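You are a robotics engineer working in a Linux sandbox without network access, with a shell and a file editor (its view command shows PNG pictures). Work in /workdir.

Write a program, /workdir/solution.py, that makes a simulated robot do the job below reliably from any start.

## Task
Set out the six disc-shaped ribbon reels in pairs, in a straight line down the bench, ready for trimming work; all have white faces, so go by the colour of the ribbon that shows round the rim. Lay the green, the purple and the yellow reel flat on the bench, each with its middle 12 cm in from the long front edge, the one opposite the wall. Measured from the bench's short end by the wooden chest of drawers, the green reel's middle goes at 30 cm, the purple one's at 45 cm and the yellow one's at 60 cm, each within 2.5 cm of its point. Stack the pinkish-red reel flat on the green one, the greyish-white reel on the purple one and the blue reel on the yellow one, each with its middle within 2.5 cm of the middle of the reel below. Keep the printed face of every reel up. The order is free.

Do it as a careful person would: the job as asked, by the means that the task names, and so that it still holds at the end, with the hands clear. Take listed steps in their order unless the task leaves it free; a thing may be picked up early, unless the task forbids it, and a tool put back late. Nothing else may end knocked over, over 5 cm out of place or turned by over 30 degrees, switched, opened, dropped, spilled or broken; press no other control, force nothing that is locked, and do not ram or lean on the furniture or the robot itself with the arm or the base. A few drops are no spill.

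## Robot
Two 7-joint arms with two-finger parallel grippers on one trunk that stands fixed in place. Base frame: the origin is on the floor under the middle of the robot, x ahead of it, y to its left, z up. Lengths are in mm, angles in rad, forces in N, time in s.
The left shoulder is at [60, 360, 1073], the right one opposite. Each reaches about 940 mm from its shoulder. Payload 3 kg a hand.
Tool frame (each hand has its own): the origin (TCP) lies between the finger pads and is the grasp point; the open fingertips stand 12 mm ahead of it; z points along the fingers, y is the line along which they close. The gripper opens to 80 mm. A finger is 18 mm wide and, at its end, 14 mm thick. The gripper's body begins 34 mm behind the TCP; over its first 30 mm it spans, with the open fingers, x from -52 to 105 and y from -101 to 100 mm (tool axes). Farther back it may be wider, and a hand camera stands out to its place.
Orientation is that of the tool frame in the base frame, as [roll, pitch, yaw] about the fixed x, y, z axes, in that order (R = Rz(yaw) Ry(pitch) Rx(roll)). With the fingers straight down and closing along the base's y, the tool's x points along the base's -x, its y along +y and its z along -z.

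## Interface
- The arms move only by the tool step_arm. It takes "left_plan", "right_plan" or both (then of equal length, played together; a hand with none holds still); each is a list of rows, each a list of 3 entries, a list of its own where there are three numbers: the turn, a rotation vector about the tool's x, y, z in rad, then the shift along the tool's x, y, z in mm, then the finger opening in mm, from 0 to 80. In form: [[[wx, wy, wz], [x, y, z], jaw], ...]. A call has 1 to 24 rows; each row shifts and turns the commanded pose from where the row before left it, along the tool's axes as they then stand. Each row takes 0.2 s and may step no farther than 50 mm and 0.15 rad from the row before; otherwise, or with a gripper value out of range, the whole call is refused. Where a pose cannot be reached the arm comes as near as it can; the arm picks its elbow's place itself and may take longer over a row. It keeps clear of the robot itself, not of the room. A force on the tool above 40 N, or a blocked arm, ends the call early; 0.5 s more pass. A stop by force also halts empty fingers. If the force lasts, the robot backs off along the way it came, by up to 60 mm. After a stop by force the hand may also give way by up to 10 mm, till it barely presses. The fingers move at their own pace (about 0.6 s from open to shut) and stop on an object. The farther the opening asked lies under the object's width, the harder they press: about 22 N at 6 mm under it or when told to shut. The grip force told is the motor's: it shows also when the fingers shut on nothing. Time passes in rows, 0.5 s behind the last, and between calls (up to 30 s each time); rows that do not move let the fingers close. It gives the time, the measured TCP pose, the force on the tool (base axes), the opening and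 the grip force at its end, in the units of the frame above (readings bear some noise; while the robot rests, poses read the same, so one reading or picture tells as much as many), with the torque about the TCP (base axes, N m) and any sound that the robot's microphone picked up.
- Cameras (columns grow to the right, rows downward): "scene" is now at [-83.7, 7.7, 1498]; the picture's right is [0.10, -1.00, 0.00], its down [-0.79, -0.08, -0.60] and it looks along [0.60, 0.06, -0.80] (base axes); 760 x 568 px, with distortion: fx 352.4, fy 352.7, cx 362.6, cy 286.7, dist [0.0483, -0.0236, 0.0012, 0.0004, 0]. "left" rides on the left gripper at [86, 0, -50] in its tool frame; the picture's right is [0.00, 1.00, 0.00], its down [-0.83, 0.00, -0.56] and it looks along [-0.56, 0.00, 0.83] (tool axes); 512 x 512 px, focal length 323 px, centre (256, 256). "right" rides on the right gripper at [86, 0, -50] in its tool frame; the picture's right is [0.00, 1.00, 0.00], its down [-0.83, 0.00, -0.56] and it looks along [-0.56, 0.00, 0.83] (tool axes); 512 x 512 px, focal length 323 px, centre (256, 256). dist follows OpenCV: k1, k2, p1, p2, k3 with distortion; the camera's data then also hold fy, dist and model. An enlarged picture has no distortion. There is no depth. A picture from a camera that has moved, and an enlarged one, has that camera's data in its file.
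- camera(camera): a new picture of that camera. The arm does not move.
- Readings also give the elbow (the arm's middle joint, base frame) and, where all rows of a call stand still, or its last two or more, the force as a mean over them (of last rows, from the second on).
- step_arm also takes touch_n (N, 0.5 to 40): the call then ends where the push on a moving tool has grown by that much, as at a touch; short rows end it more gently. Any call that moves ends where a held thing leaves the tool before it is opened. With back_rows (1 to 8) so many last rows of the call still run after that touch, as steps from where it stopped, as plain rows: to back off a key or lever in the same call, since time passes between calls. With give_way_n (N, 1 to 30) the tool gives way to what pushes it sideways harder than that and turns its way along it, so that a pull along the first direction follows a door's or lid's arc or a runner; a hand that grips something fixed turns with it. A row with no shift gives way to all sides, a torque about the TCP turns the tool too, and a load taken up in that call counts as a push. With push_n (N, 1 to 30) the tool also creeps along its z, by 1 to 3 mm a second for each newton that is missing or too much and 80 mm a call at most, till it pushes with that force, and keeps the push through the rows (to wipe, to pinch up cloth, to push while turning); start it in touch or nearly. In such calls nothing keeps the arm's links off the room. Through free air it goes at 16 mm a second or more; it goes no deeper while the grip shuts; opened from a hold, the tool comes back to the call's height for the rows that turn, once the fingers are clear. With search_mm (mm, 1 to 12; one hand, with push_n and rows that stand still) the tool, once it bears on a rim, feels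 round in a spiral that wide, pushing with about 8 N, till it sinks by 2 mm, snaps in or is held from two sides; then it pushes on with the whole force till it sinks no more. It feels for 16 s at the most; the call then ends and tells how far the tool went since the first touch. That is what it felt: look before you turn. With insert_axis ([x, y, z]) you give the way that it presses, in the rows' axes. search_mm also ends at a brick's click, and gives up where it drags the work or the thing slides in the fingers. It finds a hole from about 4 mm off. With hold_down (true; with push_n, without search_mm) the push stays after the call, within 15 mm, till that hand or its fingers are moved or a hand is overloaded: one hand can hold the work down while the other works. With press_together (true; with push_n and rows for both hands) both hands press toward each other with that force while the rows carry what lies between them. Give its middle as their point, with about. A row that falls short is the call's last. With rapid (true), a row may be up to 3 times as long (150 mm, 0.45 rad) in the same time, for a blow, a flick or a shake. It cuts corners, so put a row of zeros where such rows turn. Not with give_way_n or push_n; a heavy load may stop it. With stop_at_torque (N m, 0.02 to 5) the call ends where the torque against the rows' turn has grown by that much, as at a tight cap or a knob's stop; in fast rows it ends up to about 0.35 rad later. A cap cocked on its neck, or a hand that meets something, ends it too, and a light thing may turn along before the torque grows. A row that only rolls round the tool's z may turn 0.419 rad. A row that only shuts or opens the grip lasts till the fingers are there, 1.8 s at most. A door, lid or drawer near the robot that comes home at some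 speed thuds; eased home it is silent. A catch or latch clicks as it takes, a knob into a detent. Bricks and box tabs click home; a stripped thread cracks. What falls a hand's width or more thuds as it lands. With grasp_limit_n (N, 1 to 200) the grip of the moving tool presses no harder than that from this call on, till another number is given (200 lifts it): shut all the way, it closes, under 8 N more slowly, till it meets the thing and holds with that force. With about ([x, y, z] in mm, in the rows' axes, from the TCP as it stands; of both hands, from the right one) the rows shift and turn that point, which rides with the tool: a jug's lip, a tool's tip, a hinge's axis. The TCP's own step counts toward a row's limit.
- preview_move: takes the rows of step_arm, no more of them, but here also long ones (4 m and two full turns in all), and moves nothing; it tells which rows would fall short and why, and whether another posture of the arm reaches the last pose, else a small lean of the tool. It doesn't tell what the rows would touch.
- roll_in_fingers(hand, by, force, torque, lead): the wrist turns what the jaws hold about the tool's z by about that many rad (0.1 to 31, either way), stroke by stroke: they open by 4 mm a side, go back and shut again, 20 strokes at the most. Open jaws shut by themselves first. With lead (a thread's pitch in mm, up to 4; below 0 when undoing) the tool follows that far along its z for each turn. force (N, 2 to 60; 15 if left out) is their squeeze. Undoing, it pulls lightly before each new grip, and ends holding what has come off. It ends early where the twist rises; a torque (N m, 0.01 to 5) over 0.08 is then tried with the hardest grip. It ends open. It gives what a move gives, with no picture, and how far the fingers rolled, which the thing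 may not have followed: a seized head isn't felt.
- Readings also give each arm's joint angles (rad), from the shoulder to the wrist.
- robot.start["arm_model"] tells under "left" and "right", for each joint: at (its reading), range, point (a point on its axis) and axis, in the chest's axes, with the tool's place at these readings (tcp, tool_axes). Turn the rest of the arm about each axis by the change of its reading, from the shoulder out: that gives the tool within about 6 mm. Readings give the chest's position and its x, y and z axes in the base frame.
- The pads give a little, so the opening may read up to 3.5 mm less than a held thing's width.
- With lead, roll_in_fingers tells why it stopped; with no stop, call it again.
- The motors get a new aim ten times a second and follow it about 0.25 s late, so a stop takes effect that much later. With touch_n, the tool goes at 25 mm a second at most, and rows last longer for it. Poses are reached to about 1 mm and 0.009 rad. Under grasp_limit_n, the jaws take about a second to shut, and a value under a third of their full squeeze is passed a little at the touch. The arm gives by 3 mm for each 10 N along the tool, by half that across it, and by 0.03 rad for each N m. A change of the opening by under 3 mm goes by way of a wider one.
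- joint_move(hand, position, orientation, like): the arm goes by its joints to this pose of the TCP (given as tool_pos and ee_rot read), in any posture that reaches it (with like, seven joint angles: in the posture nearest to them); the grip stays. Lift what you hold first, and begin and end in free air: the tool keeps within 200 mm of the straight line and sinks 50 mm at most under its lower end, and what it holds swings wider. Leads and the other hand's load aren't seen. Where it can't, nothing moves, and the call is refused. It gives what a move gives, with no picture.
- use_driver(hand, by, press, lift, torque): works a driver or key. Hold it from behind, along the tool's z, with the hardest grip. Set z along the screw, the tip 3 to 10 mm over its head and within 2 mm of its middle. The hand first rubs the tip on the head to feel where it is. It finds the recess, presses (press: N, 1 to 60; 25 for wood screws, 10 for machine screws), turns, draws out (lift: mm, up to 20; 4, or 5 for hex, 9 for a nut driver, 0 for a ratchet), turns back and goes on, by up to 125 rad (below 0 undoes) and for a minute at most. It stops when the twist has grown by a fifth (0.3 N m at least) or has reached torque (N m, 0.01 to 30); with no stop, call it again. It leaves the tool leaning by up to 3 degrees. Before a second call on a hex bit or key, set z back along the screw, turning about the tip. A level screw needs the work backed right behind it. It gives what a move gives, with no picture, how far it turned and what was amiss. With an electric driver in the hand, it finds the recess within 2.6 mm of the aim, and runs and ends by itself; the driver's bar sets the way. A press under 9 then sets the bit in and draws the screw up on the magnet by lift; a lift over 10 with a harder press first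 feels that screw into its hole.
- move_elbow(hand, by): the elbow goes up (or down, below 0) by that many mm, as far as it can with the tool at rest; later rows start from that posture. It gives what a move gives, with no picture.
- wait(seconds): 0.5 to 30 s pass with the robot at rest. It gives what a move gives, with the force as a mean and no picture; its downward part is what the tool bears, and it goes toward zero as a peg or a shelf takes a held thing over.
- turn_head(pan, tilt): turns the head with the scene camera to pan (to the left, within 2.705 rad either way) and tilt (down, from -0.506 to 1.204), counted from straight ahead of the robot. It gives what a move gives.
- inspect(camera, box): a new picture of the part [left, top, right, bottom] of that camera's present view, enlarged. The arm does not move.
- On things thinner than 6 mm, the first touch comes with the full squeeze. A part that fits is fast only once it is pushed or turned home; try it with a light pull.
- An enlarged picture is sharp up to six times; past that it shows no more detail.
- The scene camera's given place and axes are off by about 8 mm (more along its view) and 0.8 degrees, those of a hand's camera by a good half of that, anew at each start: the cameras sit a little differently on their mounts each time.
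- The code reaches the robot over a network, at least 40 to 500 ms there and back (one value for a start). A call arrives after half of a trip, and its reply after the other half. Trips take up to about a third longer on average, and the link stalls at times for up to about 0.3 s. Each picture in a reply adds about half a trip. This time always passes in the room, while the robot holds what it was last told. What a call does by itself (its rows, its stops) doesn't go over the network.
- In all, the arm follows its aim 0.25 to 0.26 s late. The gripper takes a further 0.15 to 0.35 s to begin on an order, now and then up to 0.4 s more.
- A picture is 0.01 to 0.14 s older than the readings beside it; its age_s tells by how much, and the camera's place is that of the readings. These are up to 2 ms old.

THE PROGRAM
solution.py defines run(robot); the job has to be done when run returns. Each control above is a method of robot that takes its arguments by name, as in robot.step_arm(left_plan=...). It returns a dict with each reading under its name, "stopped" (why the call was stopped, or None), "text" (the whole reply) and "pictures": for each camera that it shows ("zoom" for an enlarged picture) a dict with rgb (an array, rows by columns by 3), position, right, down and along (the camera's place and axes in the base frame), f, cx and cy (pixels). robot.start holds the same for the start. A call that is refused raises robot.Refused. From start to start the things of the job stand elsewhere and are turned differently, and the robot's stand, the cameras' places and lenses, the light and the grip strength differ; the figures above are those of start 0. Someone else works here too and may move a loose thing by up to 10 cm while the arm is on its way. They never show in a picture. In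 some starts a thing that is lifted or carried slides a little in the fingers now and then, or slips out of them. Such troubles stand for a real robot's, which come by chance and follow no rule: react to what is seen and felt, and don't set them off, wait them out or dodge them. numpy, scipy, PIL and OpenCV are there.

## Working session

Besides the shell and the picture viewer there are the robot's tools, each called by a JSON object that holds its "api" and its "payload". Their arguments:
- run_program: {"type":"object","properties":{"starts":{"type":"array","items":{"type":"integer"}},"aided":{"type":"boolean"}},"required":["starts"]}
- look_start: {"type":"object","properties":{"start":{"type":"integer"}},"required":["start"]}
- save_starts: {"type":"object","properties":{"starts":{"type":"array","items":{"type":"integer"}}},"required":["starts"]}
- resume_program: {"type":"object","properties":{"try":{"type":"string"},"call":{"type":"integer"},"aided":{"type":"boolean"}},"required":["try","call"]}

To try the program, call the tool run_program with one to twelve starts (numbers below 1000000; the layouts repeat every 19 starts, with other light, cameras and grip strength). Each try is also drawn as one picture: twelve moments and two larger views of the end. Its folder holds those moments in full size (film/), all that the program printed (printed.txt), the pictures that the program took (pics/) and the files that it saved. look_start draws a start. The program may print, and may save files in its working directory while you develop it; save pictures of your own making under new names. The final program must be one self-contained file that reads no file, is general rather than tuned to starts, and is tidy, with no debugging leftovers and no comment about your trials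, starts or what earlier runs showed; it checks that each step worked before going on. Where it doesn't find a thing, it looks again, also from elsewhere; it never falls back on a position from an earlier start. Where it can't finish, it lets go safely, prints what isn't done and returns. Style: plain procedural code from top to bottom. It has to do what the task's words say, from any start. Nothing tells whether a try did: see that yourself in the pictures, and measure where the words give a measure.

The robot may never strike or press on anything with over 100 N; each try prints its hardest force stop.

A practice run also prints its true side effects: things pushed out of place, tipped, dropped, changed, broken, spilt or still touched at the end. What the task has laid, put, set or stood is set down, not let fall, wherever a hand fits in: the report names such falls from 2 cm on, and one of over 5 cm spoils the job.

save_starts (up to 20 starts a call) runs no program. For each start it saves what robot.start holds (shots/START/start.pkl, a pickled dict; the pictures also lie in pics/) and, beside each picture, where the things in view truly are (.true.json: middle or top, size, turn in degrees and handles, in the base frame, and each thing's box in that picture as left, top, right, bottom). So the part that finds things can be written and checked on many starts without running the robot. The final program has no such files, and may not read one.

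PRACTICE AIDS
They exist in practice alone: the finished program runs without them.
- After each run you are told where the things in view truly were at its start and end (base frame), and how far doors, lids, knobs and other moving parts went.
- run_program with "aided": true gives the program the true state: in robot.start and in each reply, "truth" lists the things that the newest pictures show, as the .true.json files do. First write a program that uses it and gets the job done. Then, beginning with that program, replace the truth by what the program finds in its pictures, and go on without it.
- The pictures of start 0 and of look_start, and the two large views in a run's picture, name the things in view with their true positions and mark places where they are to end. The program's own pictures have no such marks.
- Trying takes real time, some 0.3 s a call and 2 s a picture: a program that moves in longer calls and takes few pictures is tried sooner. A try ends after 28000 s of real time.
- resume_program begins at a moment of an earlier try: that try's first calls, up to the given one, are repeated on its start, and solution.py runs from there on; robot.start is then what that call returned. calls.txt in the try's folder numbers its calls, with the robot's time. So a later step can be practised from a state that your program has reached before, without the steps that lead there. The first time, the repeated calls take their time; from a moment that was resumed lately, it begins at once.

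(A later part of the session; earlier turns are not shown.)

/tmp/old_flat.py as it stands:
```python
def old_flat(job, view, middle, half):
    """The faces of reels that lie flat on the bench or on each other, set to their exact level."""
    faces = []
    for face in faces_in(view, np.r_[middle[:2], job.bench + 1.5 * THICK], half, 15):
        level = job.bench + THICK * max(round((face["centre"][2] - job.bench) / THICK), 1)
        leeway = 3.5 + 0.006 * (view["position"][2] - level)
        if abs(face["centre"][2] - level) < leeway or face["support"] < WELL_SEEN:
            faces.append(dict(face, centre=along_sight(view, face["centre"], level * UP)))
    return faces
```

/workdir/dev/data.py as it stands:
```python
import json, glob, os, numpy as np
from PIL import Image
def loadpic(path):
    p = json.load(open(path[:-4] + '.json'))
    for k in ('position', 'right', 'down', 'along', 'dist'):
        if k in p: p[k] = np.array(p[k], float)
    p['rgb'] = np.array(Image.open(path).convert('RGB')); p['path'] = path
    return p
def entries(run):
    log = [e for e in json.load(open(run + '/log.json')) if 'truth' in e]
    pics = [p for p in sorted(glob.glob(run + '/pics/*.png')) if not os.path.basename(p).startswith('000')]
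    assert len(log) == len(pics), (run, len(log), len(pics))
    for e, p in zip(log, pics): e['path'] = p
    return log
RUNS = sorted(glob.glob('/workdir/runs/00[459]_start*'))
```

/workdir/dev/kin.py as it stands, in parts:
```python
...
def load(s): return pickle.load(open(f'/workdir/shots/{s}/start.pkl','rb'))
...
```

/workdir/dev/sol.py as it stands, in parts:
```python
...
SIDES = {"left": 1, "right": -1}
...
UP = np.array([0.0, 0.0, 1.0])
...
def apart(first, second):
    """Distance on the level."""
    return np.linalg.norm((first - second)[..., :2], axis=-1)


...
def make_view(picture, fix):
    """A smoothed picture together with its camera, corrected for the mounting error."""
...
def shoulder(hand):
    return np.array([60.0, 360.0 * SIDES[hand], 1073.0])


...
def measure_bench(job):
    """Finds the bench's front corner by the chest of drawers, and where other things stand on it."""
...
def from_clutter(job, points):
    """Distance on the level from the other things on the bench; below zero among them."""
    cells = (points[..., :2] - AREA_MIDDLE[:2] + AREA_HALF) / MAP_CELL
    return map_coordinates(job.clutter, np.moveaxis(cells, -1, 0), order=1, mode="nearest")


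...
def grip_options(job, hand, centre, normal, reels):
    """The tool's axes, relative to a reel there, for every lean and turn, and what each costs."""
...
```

```bash
cd /workdir && wc -l dev/t1[01].py && cat dev/t10.py | head -70
```

```text
  21 dev/t10.py
  18 dev/t11.py
  39 total
from t6 import *
exec(open('/tmp/old_flat.py').read())
def three(r):
    cal=CAL[r]; job=SimpleNamespace(bench=cal['top']-THICK); out=[]
    for e in entries(r):
        if e['tag'][:4] in('look','near','lean'):
            hand=e['tag'].split('_')[1]; v=make_view(loadpic(e['path']),cal[hand])
            T=[t for t in e['truth'] if 'tilt' in t]
            T=[t for t in T if t['tilt']==0 and not any(apart(np.array(o['centre']),np.array(t['centre']))<72 and o['centre'][2]>t['centre'][2]+4 for o in T)]
            T=[np.array(t['centre'])+9*UP for t in T]
            T=[c for c in T if in_picture(v,project(v,c+36*spokes(UP))).all() and np.linalg.norm(c-v['position'])<230]
            if not T: continue
            c=min(T,key=lambda c:np.linalg.norm(c-v['position'])); row=[]
            for fn in (old_flat,flat_faces):
                t0=time.time(); F=fn(job,v,c,(110,110)); F=[f for f in F if np.linalg.norm(f['centre']-c)<25]
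                row+= [np.linalg.norm(F[0]['centre']-c),F[0]['support'],time.time()-t0] if F else [99,0,time.time()-t0]
            if max(row[0],row[3])>3.5 or min(row[1],row[4])<0.72: print(e['path'][14:],e['tag'],np.round(row,2),flush=True)
            out.append(row)
    return out
if __name__=='__main__':
    R=np.array(sum(Pool(2).map(three,RUNS,1),[])); print(len(R),np.median(R,0).round(2),(R[:,[0,3]]>5).sum(0))
```

```bash
cd /workdir && cat > dev/t12.py <<'E'
"""How often does a random 50-100 mm push leave a reel with no plan?"""
import sys, glob, re, pickle, os; sys.path.insert(0,'/workdir/dev')
import sol, numpy as np
from sol import *
from data import loadpic
from multiprocessing import Pool
def job_of(run):
    cache=f'/tmp/job_{os.path.basename(run)}.pkl'
    if os.path.exists(cache): return pickle.load(open(cache,'rb'))
    log=open(run+'/log.txt').read()
    job=SimpleNamespace(bench=float(re.search(r'bench (\d+\.\d)',log)[1]),reels=[],misses=0,random=np.random.default_rng(0),clutter=np.ones((1,1)))
    fix=np.array(eval(re.search(r'calibrate_scene True (\[.*?\])',log)[1]))
    pics=sorted(glob.glob(run+'/pics/*_zoom.png'))[6:9]
    views=[make_view(loadpic(p),fix) for p in pics]
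    sol.scene_views=lambda job: views
    assert measure_bench(job)
    for r in job.reels: r.pop('view'); r.pop('rim')
    pickle.dump(job,open(cache,'wb'))
    return job
def one(run):
    job=job_of(run); sol.within_reach=lambda job,plan: True
    rng=np.random.default_rng(1); bad=[]; n=0
    for reel in job.reels:
        k=0
        while k<40:
            a=rng.uniform(0,2*np.pi); c=reel['centre']+rng.uniform(50,100)*np.array([np.cos(a),np.sin(a),0])
            others=[o for o in job.reels if o is not reel]
            if min(apart(c,o['centre']) for o in others)<76 or from_clutter(job,c[None])[0]<36 or (c-job.corner)@job.inward<40: continue
            k+=1; n+=1
            ok=any(np.isfinite(grip_options(job,h,c,UP,[])[1]).any() for h in SIDES)
            if not ok: bad.append((reel['name'],c[:2].round().tolist(),round(min(apart(c,shoulder(h)) for h in SIDES))))
    return run,n,bad
if __name__=='__main__':
    runs=sorted(glob.glob('runs/019_start*'))+[f'runs/020_start{s}' for s in range(114,119)]
    R=Pool(2).map(one,runs,1)
    for run,n,bad in R: print(run,n,len(bad),sorted(b[2] for b in bad),set(b[0] for b in bad))
    print(sum(len(r[2]) for r in R)/sum(r[1] for r in R))
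E
OMP_NUM_THREADS=1 python3 dev/t12.py
```

```text
runs/019_start102 240 21 [894, 895, 896, 898, 899, 899, 899, 901, 901, 901, 902, 908, 908, 909, 913, 915, 918, 919, 921, 922, 923] {'yellow', 'blue', 'red'}
runs/019_start103 240 0 [] set()
runs/019_start104 240 0 [] set()
runs/019_start105 240 9 [894, 896, 896, 903, 908, 911, 911, 915, 918] {'blue', 'red'}
runs/019_start106 240 12 [894, 900, 901, 902, 903, 905, 907, 909, 911, 916, 921, 922] {'yellow', 'blue'}
runs/019_start107 240 0 [] set()
runs/019_start108 240 11 [895, 895, 898, 899, 902, 905, 906, 907, 907, 910, 912] {'yellow', 'red'}
runs/019_start109 240 0 [] set()
runs/019_start110 240 0 [] set()
runs/019_start111 240 7 [896, 900, 904, 907, 922, 932, 938] {'yellow', 'red'}
runs/019_start112 240 0 [] set()
runs/019_start113 240 0 [] set()
runs/020_start114 240 0 [] set()
runs/020_start115 240 4 [897, 911, 911, 918] {'yellow', 'blue'}
runs/020_start116 240 0 [] set()
runs/020_start117 240 0 [] set()
runs/020_start118 240 0 [] set()
0.01568627450980392
```

```bash
cd /workdir && ls runs/020_start130 runs/018_start100; cat > dev/attempts.py <<'E'
"""Per run: attempts, read from calls.txt (c = camera, s = step_arm)."""
import sys,re
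for run in sys.argv[1:]:
    calls=[l.split()[3] for l in open(run+'/calls.txt') if len(l.split())>3]
    s=''.join({'step_arm':'s','camera':'c','joint_move':'J','inspect':'','preview_move':'P','turn_head':'H'}.get(c,'?') for c in calls)
    att=re.findall(r'P+([sc]+)J',s)
    print(run[5:],len(att),[f"{a.count('c')}/{len(a.split('c')[-1])}" for a in att])
E
python3 dev/attempts.py runs/020_start{114,115,118,124,130,121} runs/019_start105 runs/018_*; sed -n 395,440p dev/sol.py | head -5; awk 'length>120' dev/sol.py
```

```text
runs/018_start100:
calls.txt
film
film.png
pics
printed.txt
solution.py

runs/020_start130:
calls.txt
film
film.png
log.txt
pics
printed.txt
solution.py
020_start114 7 ['2/10', '2/11', '2/10', '2/11', '2/11', '1/4', '2/11']
020_start115 7 ['2/12', '2/12', '2/8', '2/11', '2/11', '2/12', '2/12']
020_start118 8 ['2/11', '2/13', '2/10', '2/8', '2/11', '2/11', '2/9', '2/13']
020_start124 7 ['2/11', '2/5', '2/11', '2/11', '2/11', '2/11', '2/11']
020_start130 9 ['2/11', '2/8', '2/12', '2/10', '2/7', '2/11', '2/8', '2/11', '2/11']
020_start121 6 ['2/11', '2/11', '2/12', '2/12', '2/12', '2/11']
019_start105 11 ['2/11', '2/11', '2/13', '2/11', '2/11', '2/8', '2/9', '2/11', '2/8', '2/8', '2/10']
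018_start100 8 ['2/4', '2/11', '2/11', '2/10', '2/9', '2/11', '2/11', '2/12']
018_start101 6 ['2/11', '2/13', '2/11', '2/11', '2/11', '2/11']
    return start[0] + np.outer(shares, end[0] - start[0]), (turns * tilts).as_matrix()


def rows_along(hand, start, end, shares, jaw):
    """The rows that lead the tool through the poses at these shares of its way."""
```

```bash
cd /workdir && cp dev/sol.py solution.py && grep -cE "open\(|_LOG|truth" solution.py; tail -5 solution.py
```

```text
0
        return
    if left_over:
        print("Not done: these reels are not in place: " + ", ".join(left_over))
    else:
        print("Done: all three pairs are in place.")
```

{"api": "run_program", "payload": {"starts": [70300,70301,70302,70303,70304,70305,70306,70307,70308,70309]}}

```text
start 70300: the program ran to its end; ended at 354 s after 183 calls; force stops 0; side effects: none; picture: runs/021_start70300/film.png
truly, at the start (base frame, mm): ribbon reel middle [671.0, -103.0, 789.0], turned -142.0 degrees; bench front strip top [720.0, 400.0, 780.0], turned -90.0 degrees; ribbon reel middle [670.0, 230.0, 789.0], turned -90.0 degrees; ribbon reel middle [801.0, 214.0, 789.0], turned -28.0 degrees; ribbon reel middle [810.0, 20.0, 789.0], turned -90.0 degrees; ribbon reel middle [685.0, 330.0, 789.0], turned 52.0 degrees; ribbon reel middle [830.0, 324.0, 789.0], turned 86.0 degrees; iron heat dial middle [905.0, -300.0, 865.0], turned to 0.0 degrees (shut 0.0, open 270.0); iron middle [905.0, -285.0, 862.0], turned -90.0 degrees; silicone iron rest middle [905.0, -276.0, 783.0], turned -90.0 degrees; sewing pedal middle [921.0, 20.0, 810.0], turned to -0.0 degrees (shut 0.0, open 10.0); foot control middle [930.0, 20.0, 791.0], turned -90.0 degrees
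truly, at the end (base frame, mm): ribbon reel middle [711.0, -198.0, 789.0], turned -151.0 degrees; bench front strip top [720.0, 400.0, 780.0], turned -90.0 degrees; ribbon reel middle [710.0, -50.0, 789.0], turned -84.0 degrees; ribbon reel middle [710.0, 103.0, 789.0], turned -38.0 degrees; ribbon reel middle [711.0, -196.0, 808.0], turned -113.0 degrees; ribbon reel middle [710.0, -49.0, 808.0], turned 23.0 degrees; ribbon reel middle [710.0, 103.0, 808.0], turned 67.0 degrees
truly, parts that move: iron heat dial turns from 0 (shut) to 270 (open) degrees: 0 at the start, 0 to 0 on the way, 0 at the end; sewing pedal turns from 0 (shut) to 10 (open) degrees: -0 at the start, -0 to -0 on the way, -0 at the end; front machine stitch dial turns from 0 (shut) to 180 (open) degrees: 0 at the start, 0 to 0 on the way, 0 at the end; front machine stitch length dial turns from 0 (shut) to 120 (open) degrees: 40 at the start, 40 to 40 on the way, 40 at the end; front machine reverse lever slides from 0 (shut) to 13 (open) mm: -0 at the start, -0 to -0 on the way, -0 at the end; front machine power switch turns from 0 (shut) to 24 (open) degrees: -0 at the start, -0 to -0 on the way, -0 at the end; front machine handwheel turns from 0 (shut) to 360 (open) degrees: -0 at the start, -0 to -0 on the way, -0 at the end; tweezers leg turns from 0 (shut) to 3 (open) degrees: -0 at the start, -0 to -0 on the way, -0 at the end
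Done: all three pairs are in place.

start 70301: the program ran to its end; ended at 322 s after 190 calls; force stops 0; side effects: none; picture: runs/021_start70301/film.png
truly, at the start (base frame, mm): ribbon reel middle [707.0, -269.0, 789.0], turned -150.0 degrees; bench front strip top [770.0, 400.0, 780.0], turned -90.0 degrees; ribbon reel middle [720.0, 230.0, 789.0], turned -90.0 degrees; ribbon reel middle [860.0, 200.0, 789.0], turned -90.0 degrees; ribbon reel middle [860.0, 20.0, 789.0], turned -90.0 degrees; ribbon reel middle [745.0, 354.0, 789.0], turned -81.0 degrees; ribbon reel middle [882.0, 314.0, 789.0], turned -94.0 degrees
truly, at the end (base frame, mm): ribbon reel middle [760.0, -199.0, 789.0], turned -145.0 degrees; bench front strip top [770.0, 400.0, 780.0], turned -90.0 degrees; ribbon reel middle [760.0, -49.0, 789.0], turned -109.0 degrees; ribbon reel middle [760.0, 102.0, 789.0], turned -99.0 degrees; ribbon reel middle [760.0, -199.0, 808.0], turned -142.0 degrees; ribbon reel middle [760.0, -50.0, 808.0], turned -110.0 degrees; ribbon reel middle [759.0, 101.0, 808.0], turned -111.0 degrees
truly, parts that move: front machine stitch dial turns from 0 (shut) to 180 (open) degrees: 0 at the start, 0 to 0 on the way, 0 at the end; front machine stitch length dial turns from 0 (shut) to 120 (open) degrees: 40 at the start, 40 to 40 on the way, 40 at the end; front machine reverse lever slides from 0 (shut) to 13 (open) mm: -0 at the start, -0 to -0 on the way, -0 at the end; sewing pedal turns from 0 (shut) to 10 (open) degrees: -0 at the start, -0 to -0 on the way, -0 at the end; front machine power switch turns from 0 (shut) to 24 (open) degrees: -0 at the start, -0 to -0 on the way, -0 at the end; tweezers leg turns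 from 0 (shut) to 3 (open) degrees: -0 at the start, -0 to -0 on the way, -0 at the end; front machine handwheel turns from 0 (shut) to 360 (open) degrees: -0 at the start, -0 to -0 on the way, -0 at the end; iron heat dial turns from 0 (shut) to 270 (open) degrees: 0 at the start, 0 to 0 on the way, 0 at the end
Done: all three pairs are in place.

start 70302: the program ran to its end; ended at 335 s after 185 calls; force stops 0; side effects: none; picture: runs/021_start70302/film.png
truly, at the start (base frame, mm): ribbon reel middle [665.0, -84.0, 789.0], turned 49.0 degrees; bench front strip top [720.0, 450.0, 780.0], turned -90.0 degrees; ribbon reel middle [670.0, 280.0, 789.0], turned -90.0 degrees; ribbon reel middle [789.0, 234.0, 789.0], turned 177.0 degrees; ribbon reel middle [803.0, -16.0, 789.0], turned 98.0 degrees; ribbon reel middle [702.0, 407.0, 789.0], turned 80.0 degrees; ribbon reel middle [810.0, 380.0, 789.0], turned -90.0 degrees; iron heat dial middle [905.0, -250.0, 865.0], turned to 0.0 degrees (shut 0.0, open 270.0); iron middle [905.0, -235.0, 862.0], turned -90.0 degrees; silicone iron rest middle [905.0, -226.0, 783.0], turned -90.0 degrees; sewing pedal middle [921.0, 70.0, 810.0], turned to -0.0 degrees (shut 0.0, open 10.0); foot control middle [930.0, 70.0, 791.0], turned -90.0 degrees
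truly, at the end (base frame, mm): ribbon reel middle [709.0, -149.0, 789.0], turned 43.0 degrees; bench front strip top [720.0, 450.0, 780.0], turned -90.0 degrees; ribbon reel middle [708.0, 3.0, 789.0], turned -111.0 degrees; ribbon reel middle [707.0, 152.0, 789.0], turned 169.0 degrees; ribbon reel middle [712.0, -147.0, 808.0], turned 121.0 degrees; ribbon reel middle [708.0, 4.0, 808.0], turned 47.0 degrees; ribbon reel middle [706.0, 153.0, 808.0], turned -109.0 degrees
truly, parts that move: iron heat dial turns from 0 (shut) to 270 (open) degrees: 0 at the start, 0 to 0 on the way, 0 at the end; sewing pedal turns from 0 (shut) to 10 (open) degrees: -0 at the start, -0 to -0 on the way, -0 at the end; front machine stitch dial turns from 0 (shut) to 180 (open) degrees: 0 at the start, 0 to 0 on the way, 0 at the end; front machine stitch length dial turns from 0 (shut) to 120 (open) degrees: 40 at the start, 40 to 40 on the way, 40 at the end; front machine reverse lever slides from 0 (shut) to 13 (open) mm: -0 at the start, -0 to -0 on the way, -0 at the end; front machine power switch turns from 0 (shut) to 24 (open) degrees: -0 at the start, -0 to -0 on the way, -0 at the end; front machine handwheel turns from 0 (shut) to 360 (open) degrees: -0 at the start, -0 to -0 on the way, -0 at the end; tweezers leg turns from 0 (shut) to 3 (open) degrees: -0 at the start, -0 to -0 on the way, -0 at the end
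Done: all three pairs are in place.

start 70303: the program ran to its end; ended at 329 s after 197 calls; force stops 0; side effects: none; picture: runs/021_start70303/film.png
truly, at the start (base frame, mm): ribbon reel middle [633.0, -331.0, 789.0], turned 156.0 degrees; bench front strip top [670.0, 450.0, 780.0], turned -90.0 degrees; ribbon reel middle [603.0, 297.0, 789.0], turned -89.0 degrees; ribbon reel middle [749.0, 252.0, 789.0], turned 166.0 degrees; ribbon reel middle [760.0, 70.0, 789.0], turned -90.0 degrees; ribbon reel middle [630.0, 400.0, 789.0], turned -90.0 degrees; ribbon reel middle [749.0, 362.0, 789.0], turned -138.0 degrees
truly, at the end (base frame, mm): ribbon reel middle [660.0, -150.0, 789.0], turned 172.0 degrees; bench front strip top [670.0, 450.0, 780.0], turned -90.0 degrees; ribbon reel middle [661.0, -2.0, 789.0], turned -123.0 degrees; ribbon reel middle [659.0, 149.0, 789.0], turned 148.0 degrees; ribbon reel middle [659.0, -149.0, 808.0], turned -123.0 degrees; ribbon reel middle [660.0, -3.0, 808.0], turned -125.0 degrees; ribbon reel middle [658.0, 149.0, 808.0], turned -162.0 degrees
truly, parts that move: front machine stitch dial turns from 0 (shut) to 180 (open) degrees: 0 at the start, 0 to 0 on the way, 0 at the end; front machine stitch length dial turns from 0 (shut) to 120 (open) degrees: 40 at the start, 40 to 40 on the way, 40 at the end; front machine reverse lever slides from 0 (shut) to 13 (open) mm: -0 at the start, -0 to -0 on the way, -0 at the end; sewing pedal turns from 0 (shut) to 10 (open) degrees: -0 at the start, -0 to -0 on the way, -0 at the end; front machine power switch turns from 0 (shut) to 24 (open) degrees: -0 at the start, -0 to -0 on the way, -0 at the end; front machine handwheel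 turns from 0 (shut) to 360 (open) degrees: -0 at the start, -0 to -0 on the way, -0 at the end; tweezers leg turns from 0 (shut) to 3 (open) degrees: -0 at the start, -0 to -0 on the way, -0 at the end; front machine bobbin cover slides from 0 (shut) to 32 (open) mm: 0 at the start, 0 to 0 on the way, 0 at the end
Done: all three pairs are in place.

start 70304: the program ran to its end; ended at 382 s after 191 calls; force stops 0; side effects: none; picture: runs/021_start70304/film.png
truly, at the start (base frame, mm): ribbon reel middle [669.0, -362.0, 789.0], turned -96.0 degrees; bench front strip top [720.0, 400.0, 780.0], turned -90.0 degrees; ribbon reel middle [679.0, 249.0, 789.0], turned -152.0 degrees; ribbon reel middle [810.0, 200.0, 789.0], turned -90.0 degrees; ribbon reel middle [810.0, 20.0, 789.0], turned -90.0 degrees; ribbon reel middle [688.0, 394.0, 789.0], turned -135.0 degrees; ribbon reel middle [797.0, 362.0, 789.0], turned 173.0 degrees; front machine stitch dial middle [996.0, 242.0, 1010.0], turned to 0.0 degrees (shut 0.0, open 180.0); front machine stitch length dial middle [996.0, 242.0, 944.0], turned to 40.0 degrees (shut 0.0, open 120.0); iron heat dial middle [905.0, -300.0, 865.0], turned to 0.0 degrees (shut 0.0, open 270.0)
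truly, at the end (base frame, mm): ribbon reel middle [709.0, -196.0, 789.0], turned -82.0 degrees; bench front strip top [720.0, 400.0, 780.0], turned -90.0 degrees; ribbon reel middle [708.0, -49.0, 789.0], turned -175.0 degrees; ribbon reel middle [709.0, 101.0, 789.0], turned -100.0 degrees; ribbon reel middle [709.0, -198.0, 808.0], turned -113.0 degrees; ribbon reel middle [707.0, -49.0, 808.0], turned -170.0 degrees; ribbon reel middle [709.0, 100.0, 808.0], turned 151.0 degrees
truly, parts that move: front machine stitch dial turns from 0 (shut) to 180 (open) degrees: 0 at the start, 0 to 0 on the way, 0 at the end; front machine stitch length dial turns from 0 (shut) to 120 (open) degrees: 40 at the start, 40 to 40 on the way, 40 at the end; iron heat dial turns from 0 (shut) to 270 (open) degrees: 0 at the start, 0 to 0 on the way, 0 at the end; front machine reverse lever slides from 0 (shut) to 13 (open) mm: -0 at the start, -0 to -0 on the way, -0 at the end; sewing pedal turns from 0 (shut) to 10 (open) degrees: -0 at the start, -0 to -0 on the way, -0 at the end; front machine power switch turns from 0 (shut) to 24 (open) degrees: -0 at the start, -0 to -0 on the way, -0 at the end; front machine handwheel turns from 0 (shut) to 360 (open) degrees: -0 at the start, -0 to -0 on the way, -0 at the end; tweezers leg turns from 0 (shut) to 3 (open) degrees: -0 at the start, -0 to -0 on the way, -0 at the end
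Done: all three pairs are in place.

start 70305: the program ran to its end; ended at 402 s after 234 calls; force stops 0; side effects: none; picture: runs/021_start70305/film.png
truly, at the start (base frame, mm): ribbon reel middle [686.0, -116.0, 789.0], turned 87.0 degrees; bench front strip top [720.0, 400.0, 780.0], turned -90.0 degrees; ribbon reel middle [677.0, 242.0, 789.0], turned -17.0 degrees; ribbon reel middle [797.0, 213.0, 789.0], turned -176.0 degrees; ribbon reel middle [808.0, 73.0, 789.0], turned -18.0 degrees; ribbon reel middle [680.0, 350.0, 789.0], turned -90.0 degrees; ribbon reel middle [789.0, 333.0, 789.0], turned 132.0 degrees; iron heat dial middle [905.0, -300.0, 865.0], turned to 0.0 degrees (shut 0.0, open 270.0)
truly, at the end (base frame, mm): ribbon reel middle [712.0, -197.0, 789.0], turned 80.0 degrees; bench front strip top [720.0, 400.0, 780.0], turned -90.0 degrees; ribbon reel middle [708.0, -48.0, 789.0], turned -28.0 degrees; ribbon reel middle [707.0, 103.0, 789.0], turned 174.0 degrees; ribbon reel middle [709.0, -197.0, 808.0], turned -81.0 degrees; ribbon reel middle [706.0, -49.0, 808.0], turned -113.0 degrees; ribbon reel middle [705.0, 103.0, 808.0], turned 112.0 degrees
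truly, parts that move: iron heat dial turns from 0 (shut) to 270 (open) degrees: 0 at the start, 0 to 0 on the way, 0 at the end; front machine stitch dial turns from 0 (shut) to 180 (open) degrees: 0 at the start, 0 to 0 on the way, 0 at the end; front machine stitch length dial turns from 0 (shut) to 120 (open) degrees: 40 at the start, 40 to 40 on the way, 40 at the end; front machine reverse lever slides from 0 (shut) to 13 (open) mm: -0 at the start, -0 to -0 on the way, -0 at the end; sewing pedal turns from 0 (shut) to 10 (open) degrees: -0 at the start, -0 to -0 on the way, -0 at the end; tweezers leg turns from 0 (shut) to 3 (open) degrees: -0 at the start, -0 to -0 on the way, -0 at the end; front machine power switch turns from 0 (shut) to 24 (open) degrees: -0 at the start, -0 to -0 on the way, -0 at the end; front machine bobbin cover slides from 0 (shut) to 32 (open) mm: 0 at the start, 0 to 0 on the way, 0 at the end
Done: all three pairs are in place.

start 70306: the program ran to its end; ended at 416 s after 200 calls; force stops 0; side effects: none; picture: runs/021_start70306/film.png
truly, at the start (base frame, mm): ribbon reel middle [689.0, -256.0, 789.0], turned -66.0 degrees; bench front strip top [720.0, 400.0, 780.0], turned -90.0 degrees; ribbon reel middle [670.0, 230.0, 789.0], turned -90.0 degrees; ribbon reel middle [789.0, 200.0, 789.0], turned -48.0 degrees; ribbon reel middle [812.0, 70.0, 789.0], turned 90.0 degrees; ribbon reel middle [668.0, 346.0, 789.0], turned 17.0 degrees; ribbon reel middle [794.0, 315.0, 789.0], turned 171.0 degrees; iron heat dial middle [905.0, -300.0, 865.0], turned to 0.0 degrees (shut 0.0, open 270.0)
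truly, at the end (base frame, mm): ribbon reel middle [708.0, -200.0, 789.0], turned -68.0 degrees; bench front strip top [720.0, 400.0, 780.0], turned -90.0 degrees; ribbon reel middle [707.0, -50.0, 789.0], turned -110.0 degrees; ribbon reel middle [710.0, 99.0, 789.0], turned -57.0 degrees; ribbon reel middle [707.0, -200.0, 808.0], turned 70.0 degrees; ribbon reel middle [705.0, -54.0, 808.0], turned -14.0 degrees; ribbon reel middle [710.0, 98.0, 808.0], turned 152.0 degrees
truly, parts that move: iron heat dial turns from 0 (shut) to 270 (open) degrees: 0 at the start, 0 to 0 on the way, 0 at the end; front machine stitch dial turns from 0 (shut) to 180 (open) degrees: 0 at the start, 0 to 0 on the way, 0 at the end; front machine stitch length dial turns from 0 (shut) to 120 (open) degrees: 40 at the start, 40 to 40 on the way, 40 at the end; front machine reverse lever slides from 0 (shut) to 13 (open) mm: -0 at the start, -0 to -0 on the way, -0 at the end; sewing pedal turns from 0 (shut) to 10 (open) degrees: -0 at the start, -0 to -0 on the way, -0 at the end; front machine power switch turns from 0 (shut) to 24 (open) degrees: -0 at the start, -0 to -0 on the way, -0 at the end; tweezers leg turns from 0 (shut) to 3 (open) degrees: -0 at the start, -0 to -0 on the way, -0 at the end; front machine handwheel turns from 0 (shut) to 360 (open) degrees: -0 at the start, -0 to -0 on the way, -0 at the end
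Done: all three pairs are in place.

start 70307: the program ran to its end; ended at 342 s after 194 calls; force stops 0; side effects: none; picture: runs/021_start70307/film.png
truly, at the start (base frame, mm): ribbon reel middle [729.0, -173.0, 789.0], turned 116.0 degrees; bench front strip top [770.0, 350.0, 780.0], turned -90.0 degrees; ribbon reel middle [720.0, 180.0, 789.0], turned -90.0 degrees; ribbon reel middle [870.0, 140.0, 789.0], turned 11.0 degrees; ribbon reel middle [860.0, -30.0, 789.0], turned -90.0 degrees; ribbon reel middle [737.0, 286.0, 789.0], turned -45.0 degrees; ribbon reel middle [882.0, 268.0, 789.0], turned 67.0 degrees; iron heat dial middle [955.0, -350.0, 865.0], turned to 0.0 degrees (shut 0.0, open 270.0)
truly, at the end (base frame, mm): ribbon reel middle [760.0, -250.0, 789.0], turned 110.0 degrees; bench front strip top [770.0, 350.0, 780.0], turned -90.0 degrees; ribbon reel middle [757.0, -100.0, 789.0], turned -128.0 degrees; ribbon reel middle [758.0, 50.0, 789.0], turned 13.0 degrees; ribbon reel middle [760.0, -252.0, 808.0], turned -143.0 degrees; ribbon reel middle [756.0, -100.0, 808.0], turned -72.0 degrees; ribbon reel middle [757.0, 49.0, 808.0], turned 50.0 degrees
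truly, parts that move: iron heat dial turns from 0 (shut) to 270 (open) degrees: 0 at the start, 0 to 0 on the way, 0 at the end; front machine stitch dial turns from 0 (shut) to 180 (open) degrees: 0 at the start, 0 to 0 on the way, 0 at the end; front machine stitch length dial turns from 0 (shut) to 120 (open) degrees: 40 at the start, 40 to 40 on the way, 40 at the end; front machine reverse lever slides from 0 (shut) to 13 (open) mm: -0 at the start, -0 to -0 on the way, -0 at the end; sewing pedal turns from 0 (shut) to 10 (open) degrees: -0 at the start, -0 to -0 on the way, -0 at the end; front machine power switch turns from 0 (shut) to 24 (open) degrees: -0 at the start, -0 to -0 on the way, -0 at the end; tweezers leg turns from 0 (shut) to 3 (open) degrees: -0 at the start, -0 to -0 on the way, -0 at the end; front machine handwheel turns from 0 (shut) to 360 (open) degrees: -0 at the start, -0 to -0 on the way, -0 at the end
Done: all three pairs are in place.

start 70308: the program ran to its end; ended at 430 s after 208 calls; force stops 0; side effects: none; picture: runs/021_start70308/film.png
truly, at the start (base frame, mm): ribbon reel middle [666.0, -347.0, 789.0], turned -12.0 degrees; bench front strip top [720.0, 400.0, 780.0], turned -90.0 degrees; ribbon reel middle [658.0, 245.0, 789.0], turned 21.0 degrees; ribbon reel middle [810.0, 200.0, 789.0], turned -90.0 degrees; ribbon reel middle [810.0, 20.0, 789.0], turned -90.0 degrees; ribbon reel middle [684.0, 368.0, 789.0], turned 63.0 degrees; ribbon reel middle [830.0, 354.0, 789.0], turned -139.0 degrees; iron heat dial middle [905.0, -300.0, 865.0], turned to 0.0 degrees (shut 0.0, open 270.0); iron middle [905.0, -285.0, 862.0], turned -90.0 degrees; silicone iron rest middle [905.0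, -276.0, 783.0], turned -90.0 degrees; front machine stitch dial middle [996.0, 242.0, 1010.0], turned to 0.0 degrees (shut 0.0, open 180.0)
truly, at the end (base frame, mm): ribbon reel middle [710.0, -198.0, 789.0], turned 1.0 degrees; bench front strip top [720.0, 400.0, 780.0], turned -90.0 degrees; ribbon reel middle [711.0, -49.0, 789.0], turned 0.0 degrees; ribbon reel middle [712.0, 102.0, 789.0], turned -99.0 degrees; ribbon reel middle [710.0, -196.0, 808.0], turned -116.0 degrees; ribbon reel middle [711.0, -49.0, 808.0], turned 30.0 degrees; ribbon reel middle [712.0, 104.0, 808.0], turned -161.0 degrees
truly, parts that move: iron heat dial turns from 0 (shut) to 270 (open) degrees: 0 at the start, 0 to 0 on the way, 0 at the end; front machine stitch dial turns from 0 (shut) to 180 (open) degrees: 0 at the start, 0 to 0 on the way, 0 at the end; front machine stitch length dial turns from 0 (shut) to 120 (open) degrees: 40 at the start, 40 to 40 on the way, 40 at the end; front machine reverse lever slides from 0 (shut) to 13 (open) mm: -0 at the start, -0 to -0 on the way, -0 at the end; sewing pedal turns from 0 (shut) to 10 (open) degrees: -0 at the start, -0 to -0 on the way, -0 at the end; front machine power switch turns from 0 (shut) to 24 (open) degrees: -0 at the start, -0 to -0 on the way, -0 at the end; tweezers leg turns from 0 (shut) to 3 (open) degrees: -0 at the start, -0 to -0 on the way, -0 at the end; front machine handwheel turns from 0 (shut) to 360 (open) degrees: -0 at the start, -0 to -0 on the way, -0 at the end
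Done: all three pairs are in place.

start 70309: the program ran to its end; ended at 496 s after 242 calls; force stops 0; side effects: none; picture: runs/021_start70309/film.png
truly, at the start (base frame, mm): ribbon reel middle [661.0, -85.0, 789.0], turned -10.0 degrees; bench front strip top [720.0, 400.0, 780.0], turned -90.0 degrees; ribbon reel middle [651.0, 237.0, 789.0], turned 174.0 degrees; ribbon reel middle [810.0, 200.0, 789.0], turned -90.0 degrees; ribbon reel middle [800.0, 62.0, 789.0], turned 96.0 degrees; ribbon reel middle [680.0, 350.0, 789.0], turned -90.0 degrees; ribbon reel middle [785.0, 346.0, 789.0], turned 90.0 degrees; iron heat dial middle [905.0, -300.0, 865.0], turned to 0.0 degrees (shut 0.0, open 270.0); iron middle [905.0, -285.0, 862.0], turned -90.0 degrees; sewing pedal middle [921.0, 20.0, 810.0], turned to -0.0 degrees (shut 0.0, open 10.0); silicone iron rest middle [905.0, -276.0, 783.0], turned -90.0 degrees; foot control middle [930.0, 20.0, 791.0], turned -90.0 degrees
truly, at the end (base frame, mm): ribbon reel middle [708.0, -199.0, 789.0], turned -20.0 degrees; bench front strip top [720.0, 400.0, 780.0], turned -90.0 degrees; ribbon reel middle [709.0, -51.0, 789.0], turned 160.0 degrees; ribbon reel middle [707.0, 100.0, 789.0], turned -100.0 degrees; ribbon reel middle [709.0, -200.0, 808.0], turned 79.0 degrees; ribbon reel middle [708.0, -50.0, 808.0], turned -116.0 degrees; ribbon reel middle [708.0, 101.0, 808.0], turned 69.0 degrees
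truly, parts that move: iron heat dial turns from 0 (shut) to 270 (open) degrees: 0 at the start, 0 to 0 on the way, 0 at the end; sewing pedal turns from 0 (shut) to 10 (open) degrees: -0 at the start, -0 to -0 on the way, -0 at the end; front machine stitch dial turns from 0 (shut) to 180 (open) degrees: 0 at the start, 0 to 0 on the way, 0 at the end; front machine stitch length dial turns from 0 (shut) to 120 (open) degrees: 40 at the start, 40 to 40 on the way, 40 at the end; front machine reverse lever slides from 0 (shut) to 13 (open) mm: -0 at the start, -0 to -0 on the way, -0 at the end; front machine power switch turns from 0 (shut) to 24 (open) degrees: -0 at the start, -0 to -0 on the way, -0 at the end; tweezers leg turns from 0 (shut) to 3 (open) degrees: -0 at the start, -0 to -0 on the way, -0 at the end; front machine bobbin cover slides from 0 (shut) to 32 (open) mm: 0 at the start, 0 to 0 on the way, 0 at the end
Done: all three pairs are in place.
```

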